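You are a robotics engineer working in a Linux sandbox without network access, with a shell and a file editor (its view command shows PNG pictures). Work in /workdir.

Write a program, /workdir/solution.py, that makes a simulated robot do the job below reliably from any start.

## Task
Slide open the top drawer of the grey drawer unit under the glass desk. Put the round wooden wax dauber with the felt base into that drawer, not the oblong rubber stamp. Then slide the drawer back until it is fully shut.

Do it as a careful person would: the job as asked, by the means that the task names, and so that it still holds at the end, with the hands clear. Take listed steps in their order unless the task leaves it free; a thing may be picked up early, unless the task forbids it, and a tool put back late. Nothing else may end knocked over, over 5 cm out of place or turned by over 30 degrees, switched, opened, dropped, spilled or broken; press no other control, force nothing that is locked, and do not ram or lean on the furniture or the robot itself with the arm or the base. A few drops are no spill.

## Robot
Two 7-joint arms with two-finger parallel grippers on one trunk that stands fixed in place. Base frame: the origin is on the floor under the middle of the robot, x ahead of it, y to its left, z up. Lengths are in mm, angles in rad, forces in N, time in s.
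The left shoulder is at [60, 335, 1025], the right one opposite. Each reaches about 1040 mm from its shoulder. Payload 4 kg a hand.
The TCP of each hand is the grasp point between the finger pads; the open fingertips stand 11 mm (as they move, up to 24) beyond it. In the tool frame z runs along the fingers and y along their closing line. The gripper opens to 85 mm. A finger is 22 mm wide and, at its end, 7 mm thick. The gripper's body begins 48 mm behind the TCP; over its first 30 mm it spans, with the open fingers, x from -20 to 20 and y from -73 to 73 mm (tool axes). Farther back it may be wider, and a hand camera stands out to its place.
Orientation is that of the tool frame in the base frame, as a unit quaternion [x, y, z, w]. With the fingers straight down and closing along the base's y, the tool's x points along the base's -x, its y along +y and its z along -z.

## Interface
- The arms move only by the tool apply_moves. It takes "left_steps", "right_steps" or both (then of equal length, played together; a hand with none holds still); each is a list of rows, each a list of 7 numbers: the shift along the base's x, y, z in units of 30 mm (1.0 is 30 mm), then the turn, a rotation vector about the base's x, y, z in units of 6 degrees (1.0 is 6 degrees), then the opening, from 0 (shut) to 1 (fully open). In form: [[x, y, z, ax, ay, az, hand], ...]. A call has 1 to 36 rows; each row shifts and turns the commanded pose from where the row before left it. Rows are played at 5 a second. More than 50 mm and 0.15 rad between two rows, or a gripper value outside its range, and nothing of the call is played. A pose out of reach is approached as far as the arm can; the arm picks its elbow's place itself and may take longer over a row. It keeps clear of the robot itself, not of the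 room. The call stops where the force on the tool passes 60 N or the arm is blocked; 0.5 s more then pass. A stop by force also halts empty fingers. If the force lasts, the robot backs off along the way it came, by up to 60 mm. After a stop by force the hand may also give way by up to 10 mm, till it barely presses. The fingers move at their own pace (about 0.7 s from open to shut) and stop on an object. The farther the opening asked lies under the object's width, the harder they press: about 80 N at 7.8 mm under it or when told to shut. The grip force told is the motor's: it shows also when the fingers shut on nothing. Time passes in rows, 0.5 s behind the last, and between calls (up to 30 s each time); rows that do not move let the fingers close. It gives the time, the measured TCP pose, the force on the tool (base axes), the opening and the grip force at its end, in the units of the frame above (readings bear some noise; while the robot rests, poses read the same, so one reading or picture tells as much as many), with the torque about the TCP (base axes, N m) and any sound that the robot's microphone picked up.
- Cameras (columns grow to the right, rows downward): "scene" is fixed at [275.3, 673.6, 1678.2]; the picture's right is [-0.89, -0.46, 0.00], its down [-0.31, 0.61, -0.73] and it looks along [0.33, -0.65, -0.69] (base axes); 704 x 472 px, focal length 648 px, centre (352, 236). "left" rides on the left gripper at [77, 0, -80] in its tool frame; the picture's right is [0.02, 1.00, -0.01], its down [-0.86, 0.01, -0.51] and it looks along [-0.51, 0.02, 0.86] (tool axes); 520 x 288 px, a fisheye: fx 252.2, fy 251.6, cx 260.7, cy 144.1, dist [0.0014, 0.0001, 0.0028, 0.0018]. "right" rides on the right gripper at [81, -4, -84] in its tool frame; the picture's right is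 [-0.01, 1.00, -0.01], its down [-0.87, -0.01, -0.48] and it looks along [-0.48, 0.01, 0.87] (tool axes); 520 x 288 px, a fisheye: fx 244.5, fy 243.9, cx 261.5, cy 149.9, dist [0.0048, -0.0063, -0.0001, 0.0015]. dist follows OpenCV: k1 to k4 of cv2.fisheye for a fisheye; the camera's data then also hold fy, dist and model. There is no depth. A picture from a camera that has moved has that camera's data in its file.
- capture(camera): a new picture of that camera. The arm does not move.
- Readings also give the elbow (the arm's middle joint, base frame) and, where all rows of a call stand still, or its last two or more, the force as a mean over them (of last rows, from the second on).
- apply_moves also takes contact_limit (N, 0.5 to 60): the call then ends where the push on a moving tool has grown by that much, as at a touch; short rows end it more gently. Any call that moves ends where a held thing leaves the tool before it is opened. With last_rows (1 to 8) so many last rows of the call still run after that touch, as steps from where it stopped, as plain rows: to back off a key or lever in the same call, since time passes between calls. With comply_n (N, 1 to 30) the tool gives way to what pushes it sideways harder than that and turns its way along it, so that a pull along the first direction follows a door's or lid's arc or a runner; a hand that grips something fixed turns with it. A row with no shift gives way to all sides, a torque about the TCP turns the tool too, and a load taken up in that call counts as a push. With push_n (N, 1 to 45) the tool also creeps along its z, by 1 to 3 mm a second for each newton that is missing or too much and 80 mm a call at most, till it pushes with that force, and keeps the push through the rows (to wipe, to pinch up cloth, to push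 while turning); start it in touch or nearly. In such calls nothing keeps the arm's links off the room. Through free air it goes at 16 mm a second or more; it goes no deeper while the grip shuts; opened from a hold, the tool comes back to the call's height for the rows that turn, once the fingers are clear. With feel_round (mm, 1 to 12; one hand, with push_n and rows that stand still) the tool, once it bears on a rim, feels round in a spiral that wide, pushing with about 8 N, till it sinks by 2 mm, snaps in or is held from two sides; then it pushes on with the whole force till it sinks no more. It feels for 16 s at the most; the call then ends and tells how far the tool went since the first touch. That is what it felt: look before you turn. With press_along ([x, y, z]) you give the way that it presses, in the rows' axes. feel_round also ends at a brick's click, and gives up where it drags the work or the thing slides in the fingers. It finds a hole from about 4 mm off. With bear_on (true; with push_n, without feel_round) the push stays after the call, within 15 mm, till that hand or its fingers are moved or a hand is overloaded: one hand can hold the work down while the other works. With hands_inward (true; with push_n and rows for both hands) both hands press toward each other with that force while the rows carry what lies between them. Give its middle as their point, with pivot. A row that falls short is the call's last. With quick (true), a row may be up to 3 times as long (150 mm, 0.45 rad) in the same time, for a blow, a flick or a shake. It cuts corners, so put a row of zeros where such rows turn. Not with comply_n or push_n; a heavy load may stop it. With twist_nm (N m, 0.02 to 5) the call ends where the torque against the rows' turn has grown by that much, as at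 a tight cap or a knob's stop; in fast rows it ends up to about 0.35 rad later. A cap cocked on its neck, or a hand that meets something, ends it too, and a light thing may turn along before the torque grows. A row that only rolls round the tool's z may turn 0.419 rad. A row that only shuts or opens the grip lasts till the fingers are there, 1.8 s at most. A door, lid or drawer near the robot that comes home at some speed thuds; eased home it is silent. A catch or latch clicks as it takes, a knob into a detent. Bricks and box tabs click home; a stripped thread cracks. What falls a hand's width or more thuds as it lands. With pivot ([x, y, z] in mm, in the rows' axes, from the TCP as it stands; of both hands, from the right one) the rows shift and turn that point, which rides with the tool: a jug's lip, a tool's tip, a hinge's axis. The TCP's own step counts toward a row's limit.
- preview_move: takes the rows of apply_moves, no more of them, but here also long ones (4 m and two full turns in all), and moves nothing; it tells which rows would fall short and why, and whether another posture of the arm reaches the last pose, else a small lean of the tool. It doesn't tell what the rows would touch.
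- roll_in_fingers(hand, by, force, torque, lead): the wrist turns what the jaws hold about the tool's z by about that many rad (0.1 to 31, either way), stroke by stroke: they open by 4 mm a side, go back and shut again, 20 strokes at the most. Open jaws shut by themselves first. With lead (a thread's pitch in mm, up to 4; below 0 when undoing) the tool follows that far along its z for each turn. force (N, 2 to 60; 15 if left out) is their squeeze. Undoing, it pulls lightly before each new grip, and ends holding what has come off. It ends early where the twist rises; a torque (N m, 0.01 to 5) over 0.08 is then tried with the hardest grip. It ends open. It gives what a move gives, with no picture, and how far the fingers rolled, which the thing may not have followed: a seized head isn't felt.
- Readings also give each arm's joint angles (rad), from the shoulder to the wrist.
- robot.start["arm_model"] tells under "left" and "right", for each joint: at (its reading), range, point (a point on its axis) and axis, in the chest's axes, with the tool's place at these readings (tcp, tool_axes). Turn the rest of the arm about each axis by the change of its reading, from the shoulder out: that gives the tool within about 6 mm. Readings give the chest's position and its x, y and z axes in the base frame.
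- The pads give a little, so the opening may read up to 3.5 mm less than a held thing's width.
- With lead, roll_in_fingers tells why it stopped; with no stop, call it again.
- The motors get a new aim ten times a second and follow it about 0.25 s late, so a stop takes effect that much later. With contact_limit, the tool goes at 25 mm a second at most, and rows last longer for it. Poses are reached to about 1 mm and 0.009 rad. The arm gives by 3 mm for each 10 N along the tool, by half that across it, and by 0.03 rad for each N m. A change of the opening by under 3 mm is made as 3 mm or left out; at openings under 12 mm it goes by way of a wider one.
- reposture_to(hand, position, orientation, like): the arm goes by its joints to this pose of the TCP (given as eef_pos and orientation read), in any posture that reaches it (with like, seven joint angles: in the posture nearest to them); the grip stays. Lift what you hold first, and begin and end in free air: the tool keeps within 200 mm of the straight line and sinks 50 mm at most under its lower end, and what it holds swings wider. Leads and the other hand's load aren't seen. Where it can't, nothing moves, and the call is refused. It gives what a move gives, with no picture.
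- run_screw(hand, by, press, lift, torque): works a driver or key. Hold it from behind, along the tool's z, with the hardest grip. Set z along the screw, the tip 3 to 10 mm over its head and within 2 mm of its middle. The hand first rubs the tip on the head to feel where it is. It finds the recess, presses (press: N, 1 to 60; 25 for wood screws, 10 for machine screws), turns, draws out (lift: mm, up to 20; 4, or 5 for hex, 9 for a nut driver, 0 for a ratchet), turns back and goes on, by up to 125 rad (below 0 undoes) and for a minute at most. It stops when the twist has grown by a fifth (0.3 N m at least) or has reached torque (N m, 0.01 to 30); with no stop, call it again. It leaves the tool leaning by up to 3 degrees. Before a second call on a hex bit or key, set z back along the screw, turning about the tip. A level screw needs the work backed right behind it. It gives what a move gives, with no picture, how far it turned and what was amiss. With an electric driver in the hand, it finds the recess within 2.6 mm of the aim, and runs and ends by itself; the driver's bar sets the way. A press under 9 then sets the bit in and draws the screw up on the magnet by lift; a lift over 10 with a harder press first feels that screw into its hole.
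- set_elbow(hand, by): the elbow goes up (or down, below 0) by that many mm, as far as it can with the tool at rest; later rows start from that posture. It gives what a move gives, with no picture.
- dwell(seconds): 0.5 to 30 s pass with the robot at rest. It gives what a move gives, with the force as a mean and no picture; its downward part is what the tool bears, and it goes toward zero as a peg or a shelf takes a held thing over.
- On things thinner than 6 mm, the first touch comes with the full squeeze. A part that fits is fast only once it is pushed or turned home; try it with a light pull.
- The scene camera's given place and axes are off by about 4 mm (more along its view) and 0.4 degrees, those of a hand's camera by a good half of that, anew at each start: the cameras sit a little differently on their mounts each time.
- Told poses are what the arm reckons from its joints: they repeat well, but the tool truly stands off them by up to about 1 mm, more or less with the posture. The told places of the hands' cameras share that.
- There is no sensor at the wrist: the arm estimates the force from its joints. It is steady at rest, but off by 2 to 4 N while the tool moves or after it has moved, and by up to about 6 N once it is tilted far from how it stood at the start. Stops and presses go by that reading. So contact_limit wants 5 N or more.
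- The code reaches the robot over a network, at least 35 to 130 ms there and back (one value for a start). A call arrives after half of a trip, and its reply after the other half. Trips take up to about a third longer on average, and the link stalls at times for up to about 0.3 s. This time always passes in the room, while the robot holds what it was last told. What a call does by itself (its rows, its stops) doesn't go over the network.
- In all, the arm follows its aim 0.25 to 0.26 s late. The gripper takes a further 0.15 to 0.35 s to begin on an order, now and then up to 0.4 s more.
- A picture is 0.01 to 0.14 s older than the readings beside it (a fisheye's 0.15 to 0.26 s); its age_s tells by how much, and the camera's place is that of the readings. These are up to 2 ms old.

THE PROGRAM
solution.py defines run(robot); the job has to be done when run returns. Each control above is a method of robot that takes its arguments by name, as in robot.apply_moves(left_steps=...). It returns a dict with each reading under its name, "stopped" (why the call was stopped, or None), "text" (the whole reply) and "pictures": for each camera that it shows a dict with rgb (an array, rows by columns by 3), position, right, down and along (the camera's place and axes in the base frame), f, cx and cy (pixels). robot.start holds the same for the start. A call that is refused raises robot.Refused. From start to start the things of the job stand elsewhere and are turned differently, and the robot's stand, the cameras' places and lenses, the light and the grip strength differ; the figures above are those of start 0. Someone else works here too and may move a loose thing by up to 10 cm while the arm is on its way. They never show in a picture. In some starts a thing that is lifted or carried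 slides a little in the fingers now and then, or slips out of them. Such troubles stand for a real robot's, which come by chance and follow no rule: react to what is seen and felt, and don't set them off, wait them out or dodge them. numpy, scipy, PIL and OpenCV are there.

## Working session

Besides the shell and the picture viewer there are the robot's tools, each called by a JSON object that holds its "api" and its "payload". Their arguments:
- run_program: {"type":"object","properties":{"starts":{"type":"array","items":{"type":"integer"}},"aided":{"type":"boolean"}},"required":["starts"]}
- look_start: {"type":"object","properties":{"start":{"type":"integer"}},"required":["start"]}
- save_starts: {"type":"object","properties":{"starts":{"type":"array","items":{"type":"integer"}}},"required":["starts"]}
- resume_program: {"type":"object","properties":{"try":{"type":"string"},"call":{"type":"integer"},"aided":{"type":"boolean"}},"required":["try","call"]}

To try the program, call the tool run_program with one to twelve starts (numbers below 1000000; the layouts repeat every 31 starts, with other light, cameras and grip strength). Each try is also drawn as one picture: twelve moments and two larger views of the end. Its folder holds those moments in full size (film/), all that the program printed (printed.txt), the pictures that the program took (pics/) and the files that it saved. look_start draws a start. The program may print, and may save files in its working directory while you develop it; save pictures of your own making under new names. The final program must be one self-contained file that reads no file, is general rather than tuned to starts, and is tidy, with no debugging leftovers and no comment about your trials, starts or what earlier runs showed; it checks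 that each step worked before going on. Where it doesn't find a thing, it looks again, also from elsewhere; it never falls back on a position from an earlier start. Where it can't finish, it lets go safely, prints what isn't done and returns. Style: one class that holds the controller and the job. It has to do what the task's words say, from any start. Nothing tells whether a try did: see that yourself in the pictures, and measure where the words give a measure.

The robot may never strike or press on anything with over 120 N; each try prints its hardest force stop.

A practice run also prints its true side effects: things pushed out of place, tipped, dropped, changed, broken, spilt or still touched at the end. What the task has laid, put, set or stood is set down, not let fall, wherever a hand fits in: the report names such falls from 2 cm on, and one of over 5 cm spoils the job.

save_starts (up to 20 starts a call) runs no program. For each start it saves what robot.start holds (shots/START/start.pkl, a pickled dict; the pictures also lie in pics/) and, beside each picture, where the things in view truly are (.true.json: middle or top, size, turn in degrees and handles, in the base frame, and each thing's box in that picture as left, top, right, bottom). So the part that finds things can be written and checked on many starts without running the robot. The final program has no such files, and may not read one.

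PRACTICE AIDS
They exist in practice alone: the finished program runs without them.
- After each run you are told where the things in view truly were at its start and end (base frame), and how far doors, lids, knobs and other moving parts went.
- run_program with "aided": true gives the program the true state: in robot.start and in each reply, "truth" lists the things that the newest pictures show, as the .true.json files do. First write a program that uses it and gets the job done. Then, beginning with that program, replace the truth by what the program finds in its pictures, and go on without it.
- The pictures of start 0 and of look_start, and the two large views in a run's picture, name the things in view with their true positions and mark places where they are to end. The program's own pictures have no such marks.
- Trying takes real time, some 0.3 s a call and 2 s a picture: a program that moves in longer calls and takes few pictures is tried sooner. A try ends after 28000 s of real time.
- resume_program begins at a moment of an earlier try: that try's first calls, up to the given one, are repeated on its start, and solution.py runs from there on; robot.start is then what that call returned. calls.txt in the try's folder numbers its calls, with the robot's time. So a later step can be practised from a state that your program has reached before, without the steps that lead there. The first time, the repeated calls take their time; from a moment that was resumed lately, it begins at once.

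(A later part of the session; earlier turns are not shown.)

```bash
cd /workdir; ls; ls src dev runs | head -120; cat src/00_head.py src/10_geom.py
```

```text
dev
pics
runs
shots
solution.py
src
start0
dev:
base.py
e1.py
e2.py
e3.py
geo.py
hand.py
kin.py
m0.png
m12.png
m18.png
m30.png
m6.png
mh.png
mk.sh
mont.py
o.png
o2.png
off.py
t.py
t_h2.py
t_handle.py
tr.py
wrap.py

runs:
003_start0
004_start20
004_start9
005_start13
005_start20
005_start24
005_start9
006_start1
006_start10
006_start20
007_start1
007_start10
007_start12
007_start22
007_start26
007_start4
008_start0
008_start12
008_start19
008_start21
008_start23
008_start24
008_start26
008_start29
008_start30
008_start6
008_start8
008_start9

src:
00_head.py
10_geom.py
20_move.py
30_cam.py
40_handle.py
70_drawer.py
"""Opens the top drawer under the desk, puts the wax dauber into it and shuts it again.

Lengths are in mm. Besides the base frame there is the desk frame (a, b, z): its origin lies on
the floor under the middle of the shut top drawer's handle, a runs into the desk and b to the left.
"""
import itertools

import cv2
import numpy as np
from scipy import ndimage, optimize
from scipy.spatial import distance
from scipy.spatial.transform import Rotation

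HANDS = ("left", "right")
UP = np.array([0.0, 0.0, 1.0])
FULL_OPENING = 85.0
CAMERA_SQUINT = Rotation.from_euler("y", 30, degrees=True).as_matrix()   # from a hand camera's view to its tool
TALLEST_THING = 290.0   # kept free over any part of the desk that has not been surveyed
VOXEL = 6.0
HANDLE_OPENING = 42.0   # of the fingers as they go over the bar
HANDLE_STANDOFF = 80.0  # the hand begins this far from the bar
HANDLE_RELEASE = 45.0   # and draws back this far from it


class DauberJob:
    """The controller of both arms and the job that it does with them."""

    class Stuck(Exception):
        """A step can't be done."""

    def __init__(self, robot):
        self.robot = robot
        self.state = dict(robot.start)
        self.opening = {hand: FULL_OPENING for hand in HANDS}
        self.random = np.random.default_rng(0)
        self.arms = {}
        for hand in HANDS:
            self.load_arm(hand)
        self.origin = None          # desk frame: origin, axes as columns, heading in degrees
        self.axes = None
        self.heading = None
        self.handle_z = None
        self.bar_length = None
        self.bar_levels = None      # heights of the three handles as parts of the top one's
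        self.desk_z = None
        self.desk_edge = None       # a of the glass's front edge
        self.pulled = 0.0           # how far the drawer stands out
        self.half_width = 150.0     # of the drawer's inside; the least to expect until it is seen
        self.clutter = None         # corner and distance field of the things on the desk

    # ------------------------------------------------------------------ geometry

    @staticmethod
    def unit(v):
        v = np.asarray(v, float)
        return v / np.maximum(np.linalg.norm(v, axis=-1, keepdims=True), 1e-9)

    @staticmethod
    def tool_axes(heading, pitch, roll=0.0):
        """Fingers along a heading and pitched down (degrees); at roll 0 the camera is on top."""
        angles = np.stack(np.broadcast_arrays(heading, 90.0 + np.asarray(pitch), 180.0 + np.asarray(roll)), -1)
        return Rotation.from_euler("ZYZ", angles, degrees=True).as_matrix()

    def set_desk_frame(self, handle, heading):
        self.origin = np.array([handle[0], handle[1], 0.0])
        self.axes = Rotation.from_euler("z", heading, degrees=True).as_matrix()
        self.heading = float(heading)
        self.handle_z = float(handle[2])

    def to_base(self, points):
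        return np.asarray(points, float) @ self.axes.T + self.origin

    def to_desk(self, points):
        return (np.asarray(points, float) - self.origin) @ self.axes

    @staticmethod
    def box_distance(points, low, high):
        outside = np.maximum(np.subtract(low, points), np.subtract(points, high))
        return np.linalg.norm(np.maximum(outside, 0), axis=-1) + np.minimum(outside.max(-1), 0)

    # ------------------------------------------------------------------ the arms' kinematics

    def load_arm(self, hand):
        model = self.robot.start["arm_model"][hand]
        chest, axes = np.array(self.state["chest position"]), np.array(self.state["chest axes"])
        self.arms[hand] = arm = {
            "at": np.array(model["at"]),
            "range": np.array(model["range"]),
            "points": np.vstack([model["point"], model["tcp"]]) @ axes + chest,
            "axes": self.unit(np.array(model["axis"]) @ axes),
            "tool": (np.array(model["tool_axes"]) @ axes).T,
        }
        points, joint_axes, arm["upright tool"] = self.forward(hand, np.zeros(7))
        arm["signs"] = np.sign(joint_axes[:, 1] + joint_axes[:, 2])
        arm["shoulder"] = points[1]
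        arm["lengths"] = np.diff(points[1::2, 2])

    def forward(self, hand, joints):
        """Places of the seven joints and the TCP, the joints' axes, and the tool's axes."""
        arm = self.arms[hand]
        shape = np.shape(joints)[:-1]
        change = (joints - arm["at"]).reshape(-1, 7)
        turn = np.broadcast_to(np.eye(3), (len(change), 3, 3))
        points, axes = [np.broadcast_to(arm["points"][0], (len(change), 3))], []
        for angle, axis, link in zip(change.T, arm["axes"], np.diff(arm["points"], axis=0)):
            axes.append(turn @ axis)
            turn = turn @ Rotation.from_rotvec(angle[:, None] * axis).as_matrix()
            points.append(points[-1] + turn @ link)
        return (np.stack(points, 1).reshape(*shape, 8, 3), np.stack(axes, 1).reshape(*shape, 7, 3),
                (turn @ arm["tool"]).reshape(*shape, 3, 3))

    def settle(self, hand, joints, places, tools, rounds=2):
        """Brings postures to nearby poses with the least joint motion, as the arm itself does."""
        for _ in range(rounds):
            points, axes, now = self.forward(hand, joints)
            twist = Rotation.from_matrix(tools @ now.transpose(0, 2, 1)).as_rotvec()
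            error = np.hstack([(places - points[:, 7]) / 300, twist])
            jacobian = np.concatenate([np.cross(axes, points[:, 7:] - points[:, :7]) / 300, axes], 2)
            normal = jacobian.transpose(0, 2, 1) @ jacobian + 2e-4 * np.eye(6)
            joints = joints + np.clip((jacobian @ np.linalg.solve(normal, error[..., None]))[..., 0], -0.4, 0.4)
        return joints

    def joint_margin(self, hand, joints):
        low, high = self.arms[hand]["range"].T
        return np.minimum(joints - low, high - joints).min(-1)

    def postures(self, hand, places, tools, swivels=(-50, -25, 0, 25, 50)):
        """Postures that reach the poses with the elbow swung from straight up by the given degrees,
        and for each of them the index of its pose."""
        arm = self.arms[hand]
        upper, fore, last = arm["lengths"]
        places, tools = np.reshape(places, (-1, 3)), np.reshape(tools, (-1, 3, 3))
        span = np.linalg.norm(places - last * tools[:, :, 2] - arm["shoulder"], axis=1)
        index = np.repeat(np.flatnonzero((span < upper + fore - 6) & (span > 250)), len(swivels))
        if not len(index):
            return np.zeros((0, 7)), index
        swivel = np.radians(np.resize(swivels, len(index)))[:, None]
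        span = span[index, None]
        line = (places[index] - last * tools[index, :, 2] - arm["shoulder"]) / span
        above = self.unit(UP - line * line[:, 2:])
        along = (upper ** 2 - fore ** 2 + span ** 2) / (2 * span)
        elbow = line * along + np.sqrt(upper ** 2 - along ** 2) * (
            np.cos(swivel) * above + np.sin(swivel) * np.cross(line, above))
        turn, angles = Rotation.identity(len(index)), []
        for link in (elbow, line * span - elbow, tools[index, :, 2]):
            x, y, z = turn.inv().apply(link).T
            angles += [np.arctan2(y, x), np.arctan2(np.hypot(x, y), z)]
            turn = turn * Rotation.from_euler("ZY", np.stack(angles[-2:], 1))
        rest = turn.inv().as_matrix() @ tools[index] @ arm["upright tool"].T
        angles = np.stack(angles + [np.arctan2(rest[:, 1, 0], rest[:, 0, 0])], 1)
        flipped_wrist = angles * [1, 1, 1, 1, 1, -1, 1] + [0, 0, 0, 0, np.pi, 0, np.pi]
        joints = (np.vstack([angles, flipped_wrist]) * arm["signs"] + np.pi) % (2 * np.pi) - np.pi
        index = np.tile(index, 2)
        joints = self.settle(hand, joints, places[index], tools[index], 5)
        miss = np.linalg.norm(self.forward(hand, joints)[0][:, 7] - places[index], axis=1)
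        good = (miss < 1) & (self.joint_margin(hand, joints) > 0.2) & (np.abs(joints[:, 4]) < 2.1)
        return joints[good], index[good]

    def follow(self, hand, joints, places, tools, steps=8):
        """The postures that the arm runs through on straight lines from pose to pose, for many
        routes at once (places: routes x poses x 3), and which routes it can follow with ease."""
        points, _, tool = self.forward(hand, joints)
        place, path, able = points[:, 7], [joints], np.ones(len(joints), bool)
        for goal, goal_tool in zip(places.swapaxes(0, 1), tools.swapaxes(0, 1)):
            twist = Rotation.from_matrix(goal_tool @ tool.transpose(0, 2, 1)).as_rotvec()
            for part in np.arange(1, steps + 1) / steps:
                path.append(self.settle(hand, path[-1], place + part * (goal - place),
                                        Rotation.from_rotvec(part * twist).as_matrix() @ tool))
                able &= (self.joint_margin(hand, path[-1]) > 0.15) & (np.abs(path[-1] - path[-2]).max(1) < 0.45)
            able &= np.linalg.norm(self.forward(hand, path[-1])[0][:, 7] - goal, axis=1) < 2
            place, tool = goal, goal_tool
        return np.stack(path, 1), able

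    # ------------------------------------------------------------------ clearances

    def balls(self, hand, joints, opening, fingers=True):
        """Centres and radii of balls that cover the arm and its hand."""
        points, _, tool = self.forward(hand, joints)
        half = opening / 2
        shape = [(0, 0, z, 42) for z in (-235, -195, -155, -118)]
        shape += [(0, 0, -310, 52), (0, 0, -275, 48), (0, 0, -75, 28), (-38, 0, -102, 26),
                  (82, 0, -96, 22), (55, 25, -150, 27), (55, -25, -150, 27)]
        for side in (-1, 1):
            shape += [(0, side * (40 + half / 4), -78, 22), (0, side * (half + 13), -42, 21)]
            if fingers:
                shape += [(0, side * (half + 3), -15, 12), (0, side * (half + 3), 6, 12)]
        shape = np.array(shape, float)
        centres = [points[..., 7:, :] + shape[:, :3] @ tool.swapaxes(-1, -2)]
        for first, second, count in ((1, 3, 7), (3, 5, 6)):
            part = np.arange(1, count + 1)[:, None] / count
            centres.append(points[..., first, None, :] * (1 - part) + points[..., second, None, :] * part)
        return np.concatenate(centres, -2), np.r_[shape[:, 3], [55] * 6, 65, 55, [48] * 5]

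    def furniture(self):
        """Boxes in the desk frame that cover the desk, the drawer unit and its top drawer."""
        h, out, edge, top = self.handle_z, self.pulled, self.desk_edge - 12, self.desk_z
        boxes = [((edge, -420, top - 75), (900, 2000, top)),
                 ((edge + 25, -420, top - 110), (900, 2000, top)),
                 ((edge, -420, 0), (edge + 80, -230, top)),
                 ((40, -250, 0), (600, 250, top)),
                 ((-10, -120, 0), (40, 120, 0.75 * h)),
                 ((-10 - out, -110, h - 10), (40 - out, 110, h + 10)),
                 ((38 - out, -240, 0.85 * h), (72 - out, 240, 1.15 * h)),
                 ((60 - out, -200, 0.85 * h), (60, 200, 0.95 * h)),
                 ((60 - out, self.half_width, 0.9 * h), (60, 215, 1.07 * h)),
                 ((60 - out, -215, 0.9 * h), (60, -self.half_width, 1.07 * h))]
        if self.clutter is None:
            boxes.append(((self.desk_edge + 10, -420, top), (900, 2000, top + TALLEST_THING)))
        return boxes

    def clearance(self, hand, joints, opening=None, fingers=True):
        """How far the arm in these postures stays from the room and from the rest of the robot."""
        centres, radii = self.balls(hand, joints, self.opening[hand] if opening is None else opening, fingers)
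        local = self.to_desk(centres)
        gap = np.min([self.box_distance(local, *box) for box in self.furniture()], axis=0)
        if self.clutter is not None:
            corner, field = self.clutter
            cells = np.moveaxis((local - corner) / VOXEL, -1, 0)
            gap = np.minimum(gap, ndimage.map_coordinates(field, cells, order=1, mode="nearest"))
        for box in (((-100, -480, 680), (180, 480, 755)), ((-100, -100, 0), (130, 100, 700)),
                    ((-100, -50, 700), (0, 50, 2000))):
            gap = np.minimum(gap, self.box_distance(centres, *box))
        other = self.other(hand)
        things, sizes = self.balls(other, self.joints(other), self.opening[other])
        things = np.vstack([things, self.robot.start["pictures"]["scene"]["position"],
                            self.arms[other]["shoulder"] - np.outer([0, 80, 160, 240], UP)])
        sizes = np.r_[sizes + 30, [80] * 5]
        flat = centres.reshape(-1, 3)
        gap = np.minimum(gap, (distance.cdist(flat, things) - sizes).min(1).reshape(gap.shape))
        own_post = distance.cdist(flat, self.arms[hand]["shoulder"] - np.outer([160, 240], UP)).min(1) - 70
        return (np.minimum(gap, own_post.reshape(gap.shape)) - radii).min(-1)
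```

```bash
cd /workdir; cat src/20_move.py src/30_cam.py
```

```text
    # ------------------------------------------------------------------ moving

    @staticmethod
    def other(hand):
        return HANDS[hand == "left"]

    def joints(self, hand):
        return np.array(self.state[hand + "_joint angles"], float)

    def pose(self, hand):
        return (np.array(self.state[hand + "_eef_pos"], float),
                Rotation.from_quat(self.state[hand + "_orientation"]).as_matrix())

    def force(self, hand):
        return np.array(self.state[hand + "_contact_force"], float)

    def width(self, hand):
        return float(self.state[hand + "_grip_width"])

    def play(self, hand, rows, **options):
        """Plays rows of six numbers at the hand's present opening; returns why they were stopped, if so."""
        rows = [[*map(float, row), self.opening[hand] / FULL_OPENING] for row in rows]
        for first in range(0, len(rows), 36):
            self.state.update(self.robot.apply_moves(**{hand + "_steps": rows[first:first + 36]}, **options))
            if self.state["stopped"]:
                break
        return self.state["stopped"]

    def glide(self, hand, places, tools=None, step=25.0, **options):
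        """Moves the TCP in straight lines through one pose or several, by that many mm a row."""
        place, tool = self.pose(hand)
        places = np.reshape(places, (-1, 3))
        tools = np.broadcast_to(tool if tools is None else tools, (len(places), 3, 3))
        rows = []
        for goal, goal_tool in zip(places, tools):
            shift, twist = goal - place, Rotation.from_matrix(goal_tool @ tool.T).as_rotvec(degrees=True)
            count = int(max(np.linalg.norm(shift) / step, np.linalg.norm(twist) / 5)) + 1
            rows += [np.r_[shift / 30, twist / 6] / count] * count
            place, tool = goal, goal_tool
        return self.play(hand, rows, **options)

    def grip(self, hand, opening, **options):
        self.opening[hand] = float(np.clip(opening, 0, FULL_OPENING))
        self.play(hand, np.zeros((2, 6)), **options)
        return self.width(hand)

    def joint_route(self, hand, goals):
        """A short chain of postures to one of the goals along which the arm stays clear, or None."""
        start = self.joints(hand)
        goals = goals[np.argsort(np.linalg.norm(goals - start, axis=1))]
        room = np.minimum(self.clearance(hand, goals), self.clearance(hand, start)) - 4
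        low, high = self.arms[hand]["range"].T
        for stops, spread, count in ((0, 0, len(goals)), (1, 0.3, 150), (2, 0.4, 300), (2, 0.6, 500)):
            which = np.arange(count) % len(goals)
            chains = np.linspace(np.broadcast_to(start, (count, 7)), goals[which], stops + 2, axis=1)
            detour = self.random.normal(0, spread, (count, 1, 7)) + self.random.normal(0, spread / 2, (count, stops, 7))
            chains[:, 1:-1] = np.clip(chains[:, 1:-1] + detour, low + 0.25, high - 0.25)
            paths = np.linspace(chains[:, :-1], chains[:, 1:], 48 // (stops + 1), axis=2).reshape(count, -1, 7)
            points = self.forward(hand, paths)[0]
            from_ends = np.minimum(np.linalg.norm(points - points[:, :1], axis=-1).max(-1),
                                   np.linalg.norm(points - points[:, -1:], axis=-1).max(-1))
            wanted = np.minimum(room[which, None] + 0.08 * from_ends, 35)
            free = (self.clearance(hand, paths) > wanted).all(1)
            if free.any():
                length = np.linalg.norm(np.diff(points[:, :, 3::2], axis=1), axis=-1).sum((1, 2))
                length += 150 * np.linalg.norm(np.diff(chains, axis=1), axis=-1).sum(1)
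                return chains[np.argmin(np.where(free, length, np.inf))]
        return None

    def travel(self, hand, goals):
        """Takes the empty hand through free air to one of these postures; tells whether it got there."""
        chain = self.joint_route(hand, goals) if len(goals) else None
        if chain is None:
            print('NOROUTE', len(goals), self.clearance(hand, self.joints(hand)))  # DEV
            return False
        for first, second in zip(chain, chain[1:]):
            for joints in np.linspace(first, second, int(np.abs(second - first)[:6].max() / 1.0) + 2)[1:]:
                points, _, tool = self.forward(hand, joints)
                try:
                    self.state.update(self.robot.reposture_to(
                        hand=hand, position=points[7].tolist(),
                        orientation=Rotation.from_matrix(tool).as_quat().tolist(), like=joints.tolist()))
                except self.robot.Refused:
                    return False
                if self.state["stopped"]:
                    return False
        return True

    def travel_to(self, hand, places, tools, ranks):
        """Takes the empty hand to one of these poses: of those with room to spare, one of lowest rank."""
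        joints, index = self.postures(hand, places, tools, (-45, -25, -8, 8, 25, 45))
        if not len(joints):
            return False
        ranks, roomy = np.asarray(ranks)[index], self.clearance(hand, joints) > 25
        if not roomy.any(): print('NOROOM', self.clearance(hand, joints).max())  # DEV
        return any(self.travel(hand, joints[roomy & (ranks == rank)]) for rank in np.unique(ranks[roomy])[:3])

    def park(self, hand):
        """Draws the arm up in front of its own shoulder, out of the other one's way."""
        side = np.sign(self.arms[hand]["shoulder"][1])
        x, y, z, roll = np.array(list(itertools.product((380, 440), (420, 300), (1230, 1300), (-90, 0, 90, 180)))).T
        places = np.column_stack([x, side * y, z])
        if np.linalg.norm(places - self.pose(hand)[0], axis=1).min() < 10:
            return True
        return self.travel_to(hand, places, self.tool_axes(0, 85, roll), np.arange(len(z)) // 4)

    def look(self, hand, eye, heading, pitch, rolls=(0,)):
        """A view by the hand's camera from about this place and direction of the desk frame, or None."""
        start = self.robot.start
        mount = Rotation.from_quat(start[hand + "_orientation"]).inv().apply(
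            np.subtract(start["pictures"][hand]["position"], start[hand + "_eef_pos"]))
        eye = self.to_base(eye)
        nearer = self.unit(self.arms[hand]["shoulder"] + [250, 0, 100] - eye)
        give, spin, roll = np.array(list(itertools.product((0, 40, 90), (0, -25, 25), rolls))).T
        tools = self.tool_axes(self.heading + heading, pitch, roll + spin) @ CAMERA_SQUINT
        if self.travel_to(hand, eye + np.outer(give, nearer) - tools @ mount, tools, give + np.abs(spin)):
            return self.capture(hand)
        return None

    def nearer_hand(self, point):
        return min(HANDS, key=lambda hand: np.linalg.norm(self.arms[hand]["shoulder"] - self.to_base(point)))

    # ------------------------------------------------------------------ cameras

    def capture(self, camera):
        return self.prepare(camera, self.robot.capture(camera=camera)["pictures"][camera])

    def prepare(self, camera, picture):
        """Adds the camera's axes, smooth colours and a mask of what the hand itself doesn't hide."""
        view = dict(picture, camera=camera, position=np.array(picture["position"], float))
        u, _, v = np.linalg.svd([picture["right"], picture["down"], picture["along"]])
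        view["axes"] = u @ v
        view["focal"] = np.array([picture["f"], picture.get("fy", picture["f"])])
        view["centre"] = np.array([picture["cx"], picture["cy"]]) - 0.5
        view["colour"] = cv2.GaussianBlur(np.asarray(picture["rgb"], np.float32), (0, 0), 0.7)
        view["light"] = np.log(view["colour"].mean(2) + 20)
        rows, columns = view["light"].shape
        view["rays"] = self.rays(view, np.stack(np.meshgrid(np.arange(columns), np.arange(rows)), -1))
        hidden = view["rays"] @ view["axes"][2] < 0.55
        for hand in HANDS:
            centres, radii = self.balls(hand, self.joints(hand), self.width(hand))
            for offset, radius in zip(centres - view["position"], radii + (3 if hand == camera else 15)):
                if np.linalg.norm(offset) > radius + 35:
                    hidden |= view["rays"] @ offset > np.sqrt(offset @ offset - radius ** 2)
        view["open"] = (~hidden).astype(np.float32)
        return view

    @staticmethod
    def lens(view, angle):
        return 1 + sum(k * angle ** (2 * i + 2) for i, k in enumerate(view["dist"]))

    def project(self, view, points):
        local = (points - view["position"]) @ view["axes"].T
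        if view.get("model") == "fisheye":
            radius = np.hypot(local[..., :1], local[..., 1:2]) + 1e-9
            angle = np.arctan2(radius, local[..., 2:])
            scale = angle * self.lens(view, np.minimum(angle, 1.3)) / radius
        else:
            scale = 1 / np.maximum(local[..., 2:], 1.0)
        return view["centre"] + view["focal"] * scale * local[..., :2]

    def rays(self, view, pixels):
        flat = (np.asarray(pixels, float) - view["centre"]) / view["focal"]
        if view.get("model") == "fisheye":
            radius = angle = np.linalg.norm(flat, axis=-1, keepdims=True) + 1e-9
            for _ in range(4):
                angle = radius / self.lens(view, np.minimum(angle, 1.3))
            flat = flat * np.tan(angle) / radius
        return self.unit(flat @ view["axes"][:2] + view["axes"][2])

    @staticmethod
    def at_height(view, rays, z):
        return view["position"] + rays * ((z - view["position"][2]) / np.minimum(rays[..., 2], -1e-3))[..., None]

    @staticmethod
    def sample(image, pixels, outside=0.0):
        """The values of a one-channel picture at these pixels."""
        return ndimage.map_coordinates(image, [pixels[..., 1], pixels[..., 0]], np.float32, order=1, cval=outside)

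    def best_fit(self, score, guess, spread, rounds=14, count=120):
        """Maximises a score of many parameter sets at once by a narrowing random search."""
        mean, cover = np.array(guess, float), np.diag(np.square(spread, dtype=float))
        for _ in range(rounds):
            trials = self.random.multivariate_normal(mean, cover, count)
            best = trials[np.argsort(-score(trials))[:count // 6]]
            cover = 0.3 * cover + 0.7 * (best - mean).T @ (best - mean) / len(best)
            mean = best.mean(0)
        return mean, float(score(mean[None])[0])
```

```bash
cd /workdir; cat src/40_handle.py src/70_drawer.py
```

```text
    # ------------------------------------------------------------------ finding the drawers

    def bar_contrast(self, view, middles, headings, lengths):
        """How well a bright level bar of that middle, heading and length shows in the view (0 to 1)."""
        angle = np.radians(headings)
        along = np.stack([-np.sin(angle), np.cos(angle), 0 * angle], -1)
        across = self.unit(np.cross(middles - view["position"], along))
        half = np.asarray(lengths, float)[..., None] / 2
        stations = np.concatenate([half * np.linspace(-0.96, 0.96, 10), half + [7, 35], -half - [7, 35]], -1)
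        offsets = np.array([-11.5, -4, 0, 4, 11.5])
        points = (middles[..., None, None, :] + stations[..., None, None] * along[..., None, None, :]
                  + offsets[:, None] * across[..., None, None, :])
        pixels = self.project(view, points)
        light = self.sample(view["light"], pixels, 9.0)
        sides = light[..., [0, 4]]
        ridge = light[..., 1:4].mean(-1) - 0.7 * sides.max(-1) - 0.3 * sides.min(-1)
        ridge = np.tanh(np.maximum(ridge, 0) / 0.25) * self.sample(view["open"], pixels[..., 2, :])
        return np.maximum(ridge[..., :10].mean(-1) - 0.8 * ridge[..., 10:].mean(-1), 0)

    def handles_contrast(self, views, fits):
        """Contrast per view, fit and bar of three bars under each other; a fit holds the top bar's
        x, y and z, the heading, the bars' length and the lower bars' heights as parts of that z."""
        middles = np.repeat(fits[:, None, :3], 3, 1)
        middles[:, 1:, 2] *= fits[:, 5:]
        return np.array([self.bar_contrast(view, middles, fits[:, 3:4], fits[:, 4:5]) for view in views])

    def bar_guesses(self, view):
        """Fits that would explain the view's short bright lines as a top handle, at any height."""
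        light = cv2.GaussianBlur(view["light"], (0, 0), 1.2)
        x, y = np.meshgrid(np.arange(-20, 21), np.arange(-20, 21))
        angles, lines = np.radians(np.arange(0, 180, 5)), []
        for angle in angles:
            along, across = x * np.cos(angle) + y * np.sin(angle), y * np.cos(angle) - x * np.sin(angle)
            strips = [np.exp(-(along / 13) ** 4 - (across - shift) ** 2) for shift in (0, -5, 5)]
            middle, one, other = (cv2.filter2D(light, -1, strip / strip.sum()) for strip in strips)
            lines.append(middle - np.maximum(one, other))
        strength = np.max(lines, 0) * view["open"]
        rows, columns = np.nonzero((strength == ndimage.maximum_filter(strength, 11)) & (strength > 0.04))
        order = np.argsort(-strength[rows, columns])[:60]
        pixels = np.stack([columns[order], rows[order]], -1)[:, None]
        angle = angles[np.argmax(lines, 0)[rows[order], columns[order]]][:, None]
        heights = np.arange(340.0, 680.0, 7.0)
        here, beside = (self.at_height(view, self.rays(view, pixels + shift), heights).reshape(-1, 3)
                        for shift in (0, np.stack([np.cos(angle), np.sin(angle)], -1)))
        along = self.unit(beside - here)
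        inward = np.cross(along, UP)
        inward *= np.sign((inward * here).sum(1, keepdims=True))
        near = (np.hypot(*here.T[:2]) < 1250) & ((inward * here).sum(1) > 450) & (inward[:, 0] > 0)
        rest = np.column_stack([np.degrees(np.arctan2(inward[:, 1], inward[:, 0])),
                                np.tile([175, 0.71, 0.31], (len(here), 1))])
        return np.vstack([np.hstack([here + shift * along, rest])[near] for shift in (-50, -25, 0, 25, 50)])

    def find_handles(self, views):
        """The fit of the unit's three handles, or None unless two views agree on it."""
        def score(fits):
            return np.sqrt(self.handles_contrast(views, fits).sum(2) + 0.3).sum(0)

        guesses = np.vstack([self.bar_guesses(view) for view in views])
        if not len(guesses):
            return None
        scores = np.concatenate([score(part) for part in np.array_split(guesses, len(guesses) // 2000 + 1)])
        fits = []
        for _ in range(4):
            guess = guesses[np.argmax(scores)]
            scores[np.linalg.norm(guesses[:, :3] - guess[:3], axis=1) < 40] = 0
            fits.append(self.best_fit(score, guess, [6, 6, 6, 2, 10, 0.004, 0.006]))
        fit = max(fits, key=lambda found: found[1])[0]
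        fit, _ = self.best_fit(score, fit, [8, 8, 6, 2, 20, 0.004, 0.006], 20, 240)
        contrast = self.handles_contrast(views, fit[None])[:, 0]
        return fit if (contrast.max(1) > 0.2).sum() >= 2 and contrast.max(0).min() > 0.15 else None

    def bar_sights(self, view, a, height, search):
        """Rays, in the desk's axes, through the middle of a bar within so many mm of this place."""
        across = self.unit(np.cross(self.to_base((a, 0, height)) - view["position"], self.axes[:, 1]))
        offsets = np.arange(-search - 10, search + 10, 0.5)
        sights = []
        for b in (-55, -18, 18, 55):
            line = self.to_base([(a, b + shift, height) for shift in range(-18, 19, 3)])
            pixels = self.project(view, line[:, None] + offsets[:, None] * across)
            seen = ndimage.minimum_filter1d(self.sample(view["open"], pixels).min(0), 5)
            slope = ndimage.gaussian_filter1d(np.gradient(np.median(self.sample(view["light"], pixels), 0)) * seen, 1.5)
            edges = np.max([np.maximum(np.roll(slope, half), 0) * np.maximum(-np.roll(slope, -half), 0)
                            for half in range(10, 16)], 0)[20:-20]
            if edges.max() > 2e-4:
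                middle = line.mean(0) + offsets[20 + np.argmax(edges)] * across
                sights.append(self.unit(middle - view["position"]) @ self.axes)
        return sights

    def bar_ends(self, views, bars):
        """Where along b the bars, given by their a and z, begin and end."""
        b = np.arange(-170, 171)
        shine, seen = np.zeros(len(b)), np.full(len(b), 1e-3)
        for view, (a, height) in itertools.product(views, bars):
            line = self.to_base(np.column_stack([0 * b + a, b, 0 * b + height]))
            across = self.unit(np.cross(line[0] - view["position"], self.axes[:, 1]))
            pixels = self.project(view, line[:, None] + np.outer([-11, -3, 0, 3, 11], across))
            weight = self.sample(view["open"], pixels).min(1)
            shine += weight * (self.sample(view["light"], pixels) @ [-3, 2, 2, 2, -3])
            seen += weight
        shine /= seen
        total = np.cumsum(shine - 0.35 * np.median(shine[np.abs(b) < 40]))
        return b[np.argmin(total[b <= 0])], np.argmax(total[b >= 0])

    def measure_handles(self, views):
        """Sets the desk frame exactly by close views of the bars; tells whether they agree on it."""
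        out, heights = self.pulled, self.handle_z * self.bar_levels
        for search in (28, 10, 6):
            sights = [(self.to_desk(view["position"]), ray, bar) for view in views for bar in range(3)
                      for ray in self.bar_sights(view, -out * (bar == 0), heights[bar], search)]
            if len(sights) < 8:
                return False
            eyes, rays, bars = map(np.array, zip(*sights))

            def misses(fit):
                normals = self.unit(np.cross(rays, [-np.tan(np.radians(fit[2])), 1, 0]))
                points = np.column_stack([np.where(bars == 0, fit[0], fit[1]), 0 * bars, fit[3 + bars]])
                return ((points - eyes) * normals).sum(1)

            guess = np.r_[-out, 0, 0, heights]
            fit = optimize.least_squares(lambda f: np.r_[misses(f), 0.01 * (f - guess), 0.1 * (f[1] - f[0])],
                                         guess, loss="soft_l1").x
            out, heights = (fit[1] - fit[0]) * (fit[1] - fit[0] > 12), fit[3:]
            self.set_desk_frame(self.to_base((fit[0] + out, 0, heights[0])), self.heading + fit[2])
        first, last = self.bar_ends(views, list(zip((-out, 0, 0), heights)))
        self.set_desk_frame(self.to_base((0, (first + last) / 2, heights[0])), self.heading)
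        self.pulled, self.bar_length, self.bar_levels = out, float(last - first), heights / heights[0]
        slopes = np.degrees(np.arctan2(rays[:, 2], rays[:, 0]))[(bars == 0) & (np.abs(misses(fit)) < 3)]
        return 110 < self.bar_length < 260 and len(slopes) >= 4 and np.ptp(slopes) > 12

    def seen_pulled(self, view):
        """How far out the top drawer stands by a view from above its handle, or None if that isn't in it."""
        outs = np.arange(-20.0, 480.0)
        middles = self.to_base(np.column_stack([-outs, 0 * outs, 0 * outs + self.handle_z]))
        contrast = self.bar_contrast(view, middles, self.heading, 0 * outs + self.bar_length)
        return float(outs[np.argmax(contrast)]) if contrast.max() > 0.25 else None

    # ------------------------------------------------------------------ working the drawer

    def plan_stroke(self, hand, goal):
        """The roomiest way to hold the handle while the drawer slides to the goal:
        its clearance, the postures to begin from and the tool's axes."""
        pitch, roll, slant = np.array(list(itertools.product(range(25, 61, 5), (-90, 90), range(-30, 31, 10)))).T
        tools = self.tool_axes(self.heading, pitch, roll) @ Rotation.from_euler("y", slant, degrees=True).as_matrix()
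        here, there = self.to_base([(-self.pulled, 0, self.handle_z), (-goal, 0, self.handle_z)])
        fingers = tools[:, :, 2]
        joints, index = self.postures(hand, here - HANDLE_STANDOFF * fingers, tools, range(-60, 61, 20))
        if not len(joints):
            return -np.inf, None, None
        route = np.stack([here + 0 * fingers, there + 0 * fingers, there - HANDLE_RELEASE * fingers], 1)
        paths, able = self.follow(hand, joints, route[index], np.repeat(tools[index, None], 3, 1))
        pulled, self.pulled = self.pulled, min(self.pulled, goal)
        room = np.where(able, self.clearance(hand, paths, HANDLE_OPENING, fingers=False).min(1), -np.inf)
        self.pulled = pulled
        merit = (np.minimum(room, 28) - 0.15 * np.abs(slant[index]) - 2 * np.linalg.norm(joints - self.joints(hand), axis=1)
                 + 20 * np.minimum(self.joint_margin(hand, paths).min(1), 0.5))
        best = np.argmax(merit)
        return room[best], joints[[best]], tools[index[best]]

    def take_handle(self, hand, tool):
        """Grips the middle of the top handle; tells whether the bar is between the fingers."""
        self.grip(hand, HANDLE_OPENING)
        bar, fingers = self.to_base((-self.pulled, 0, self.handle_z)), tool[:, 2]
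        self.glide(hand, bar - 40 * fingers, tool, 15)
        if self.glide(hand, bar - 4 * fingers, tool, 4, contact_limit=10):
            self.glide(hand, self.pose(hand)[0] - 7 * fingers, tool, 4)
        if 6 < self.grip(hand, 0, comply_n=8) < 20:
            return True
        self.release_handle(hand)
        return False

    def release_handle(self, hand):
        self.grip(hand, HANDLE_OPENING)
        place, tool = self.pose(hand)
        self.glide(hand, place - HANDLE_RELEASE * tool[:, 2], step=12)
        self.grip(hand, FULL_OPENING)

    def draw(self, hand, goal, step, **options):
        """Moves the held handle along the runners, softly at both ends, and keeps count of the travel."""
        before = self.pose(hand)[0]
        count = int(abs(self.pulled - goal) / step) + 4
        pace = np.minimum(np.minimum(np.arange(count), np.arange(count)[::-1]) + 1, 5)
        rows = np.outer(pace / pace.sum() * (self.pulled - goal) / 30, np.r_[self.axes[:, 0], 0, 0, 0])
        stopped = self.play(hand, rows, **options)
        self.pulled -= (self.pose(hand)[0] - before) @ self.axes[:, 0]
        return stopped

    def ease_home(self, hand):
        """Pushes the held drawer against its stop; tells whether that was felt where it is shut."""
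        for push in (14, 30, 48):
            if not self.draw(hand, min(self.pulled, 0) - 20, 1.5, contact_limit=push) or self.width(hand) < 6:
                return False
            if self.pulled < 1:
                return True
        return self.pulled < 4

    def stroke(self, goal):
        """Takes the handle and slides the drawer as far toward the goal as one hold allows;
        tells whether it got there."""
        first = self.nearer_hand((-200, 0, self.handle_z))
        for hand, least, part in itertools.product((first, self.other(first)), (14, 5), (1, 0.7, 0.5, 0.3)):
            stop = self.pulled + part * (goal - self.pulled)
            room, joints, tool = self.plan_stroke(hand, stop)
            if room > least and self.travel(hand, joints):
                break
        else:
            for hand in HANDS:
                self.park(hand)
            return False
        print('STROKE', round(self.pulled), 'stop', round(stop), 'room', round(room), tool[:, 2] @ self.axes)  # DEV
        if not self.take_handle(hand, tool):
            return False
        if max(self.pulled, stop) > 18:
            self.draw(hand, max(stop, 18), 12, comply_n=10)
        done = part == 1 and self.width(hand) > 6 and (self.ease_home(hand) if goal == 0 else self.pulled > goal - 15)
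        self.release_handle(hand)
        return done
```

```bash
cd /workdir; cat dev/mk.sh dev/wrap.py dev/e3.py dev/off.py dev/tr.py dev/mont.py
```

```text
#!/bin/bash
cd /workdir; cat src/[0-8]*.py dev/wrap.py dev/$1.py > solution.py; python3 -c "import ast;ast.parse(open('solution.py').read())"


import pickle, time
np.set_printoptions(precision=2, suppress=True, linewidth=200)
class Spy:
    def __init__(s, robot):
        s.r = robot; s.start = robot.start; s.Refused = robot.Refused; s.log = []; s.truth = {}; s.n = 0; s.tag = ''
        s.st = dict(robot.start); s.take(robot.start)
    def take(s, r):
        for x in r.get('truth') or []: s.truth[x['name']] = x
    def __getattr__(s, name):
        f = getattr(s.r, name)
        def g(**k):
            s.n += 1
            try: r = f(**k)
            except s.r.Refused as e:
                print('   #', s.n, name, 'REFUSED', e); raise
            old = dict(s.st); s.take(r); s.st.update(r)
            if name == 'capture':
                s.log.append((s.tag, s.n, k['camera'], dict(r['pictures'][k['camera']]), {a: b for a, b in s.st.items() if a not in ('pictures', 'text')}))
            elif name in ('apply_moves', 'reposture_to'):
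                h = k.get('hand') or ('left' if 'left_steps' in k else 'right')
                ex = 'dq %.2f of %.2f in %.1f' % (np.abs(np.array(k['like']) - r[h + '_joint angles']).max(), np.abs(np.array(old[h + '_joint angles']) - r[h + '_joint angles']).max(), r['t'] - old['t']) if 'like' in k else 'n%d' % len(k[h + '_steps'])
                extra = [l for l in r['text'].split('\n') if not l.startswith(('left', 'right', 'chest', 't:', 'stop'))]
                print('   #', s.n, name[:5], h, r['t'], ex, r[h + '_eef_pos'], 'F', r[h + '_contact_force'], 'w', r[h + '_grip_width'], 'el', np.round(r[h + '_elbow']), (r['stopped'] or '')[:90], extra or '')
            return r
        return g
    def save(s, **more):
        pickle.dump(dict(log=s.log, truth=s.truth, start=s.start, **more), open('log.pkl', 'wb'))

def run(robot):
    r = Spy(robot); j = DauberJob(r)
    try:
        D = r.truth['top drawer unit drawer']; H = np.array(D['handles'][0]); a = np.array(D['centre']) - H
        W = r.truth['felt wax dauber']
        V=[j.prepare(c,p) for c,p in robot.start['pictures'].items()]
        fit=j.find_handles(V)
        j.set_desk_frame(fit[:3], fit[3]); j.desk_z = W['foot_top_z'][0]; j.desk_edge = -45; j.bar_levels=np.r_[1,fit[5:]]
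        print('park',j.park('right'))
        r.tag='first'; print('look',bool(j.look('left',(-60,330,fit[2]/.66+480),0,80)))
        r.tag='handle'; h=j.nearer_hand((-200,0,500))
        V=[j.look(h,(-250,0,fit[2]+230),0,46,(-90,90,180)),j.look(h,(-215,0,fit[2]),0,8,(-90,90,180))]
        ok=j.measure_handles([v for v in V if v])
        print('HANDLE',ok,[bool(v) for v in V],-j.to_desk(H)+[0,0,j.handle_z],round(j.heading-np.degrees(np.arctan2(a[1], a[0])),2),j.pulled,j.bar_length)
        for k in range(4):
            if j.stroke(320): break
        if h=='right': print('park',j.park(h))
        r.tag='open'; j.capture('scene'); print('NOW',r.truth['top drawer unit drawer']['now'],j.pulled)
        w = j.to_desk(W['centre'])
        r.tag = 'high'
        for b in (480,260,40): print('look',bool(j.look('left', (20, b, j.desk_z + 460),0, 80)))
        r.tag='inside'
        print('look',bool(j.look('left', (-210, 60, j.desk_z + 130),-20, 82)))
        for k,x in r.truth.items():
            if 'inside' in k: print('INSIDE',j.to_desk(x['top']),x['top'][2]/H[2],x['size'])
        r.tag = 'low'
        for b in (-200, 0, 200): print('look',bool(j.look('left', (-160, w[1] + b, j.desk_z + 240), -b / 12,45)))
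    finally: r.save(); print(' '*3000)
import sys,glob,pickle,time;sys.path.insert(0,'/workdir/dev')
from tr import *
from mont import *
exec(''.join(open(f).read() for f in sorted(glob.glob('/workdir/src/[0-8]*.py'))))
np.set_printoptions(precision=2,suppress=True,linewidth=220)
class Rb: pass
def job(st):
    r=Rb();r.start=st;return DauberJob(r)
def true_handle(t):
    D=t['top drawer unit drawer'];H=np.array(D['handles'][0]);a=np.array(D['centre'])-H
    return H,np.degrees(np.arctan2(a[1],a[0]))
def load(d):
    L=pickle.load(open(d+'/log.pkl','rb'));j=job(L['start']);n=int(d.rstrip('/').split('start')[-1]);t=truth(n%31)
    for x in L['start'].get('truth') or []: t[x['name']]=x
    V=[dict(j.prepare(c,p),tag='start',n=0) for c,p in L['start']['pictures'].items()]
    for tag,k,c,p,st in L['log']:
        j.state.update(st);V.append(dict(j.prepare(c,p),tag=tag,n=k,st=st))
    return j,V,t,L,n
import json,pickle,glob,sys,numpy as np
def truth(i):
    t={}
    for c in ['scene','left','right']:
        for x in json.load(open(f'/workdir/shots/{i}/pics/000_{c}.true.json'))['things']:
            t.setdefault(x['name'],x)
    return t
def start(i): return pickle.load(open(f'/workdir/shots/{i}/start.pkl','rb'))
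if __name__=='__main__':
  for i in map(int,sys.argv[1:]):
    t=truth(i);d=start(i)
    D=t['top drawer unit drawer'];W=t['felt wax dauber']
    h=np.array(D['handles'][0]);c=np.array(D['centre']);a=(c-h)[:2];a/=np.linalg.norm(a);w=np.array(W['centre'])
    r=w-h
    s=f"{i} h{h.tolist()} yaw{np.degrees(np.arctan2(a[1],a[0])):.0f} now{D['now']} tr{D['shut_open'][1]} d{W['centre'][:2]} {W['size']} {W['foot_top_z']} rel[{r[:2]@a:.0f} {a[0]*r[1]-a[1]*r[0]:.0f}] {h[2]/W['foot_top_z'][0]:.3f} L{np.round(d['left_eef_pos']).tolist()} R{np.round(d['right_eef_pos']).tolist()} ch{d['chest position'][2]}"
    print(s.replace('.0,',',').replace('.0]',']'))
import sys,cv2,numpy as np
def mont(files,cols,out,scale=1.0,labels=None):
    ims=[]
    for i,f in enumerate(files):
        im=cv2.imread(f) if isinstance(f,str) else f
        im=cv2.resize(im,None,fx=scale,fy=scale,interpolation=cv2.INTER_AREA if scale<1 else cv2.INTER_CUBIC)
        cv2.putText(im,str(labels[i] if labels else f if isinstance(f,str) else i),(4,16),0,0.5,(0,0,255),2)
        ims.append(im)
    h=max(i.shape[0] for i in ims);w=max(i.shape[1] for i in ims)
    ims=[np.pad(i,((0,h-i.shape[0]),(0,w-i.shape[1]),(0,0))) for i in ims]
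    while len(ims)%cols: ims.append(np.zeros_like(ims[0]))
    cv2.imwrite(out,np.vstack([np.hstack(ims[i:i+cols]) for i in range(0,len(ims),cols)]))
```

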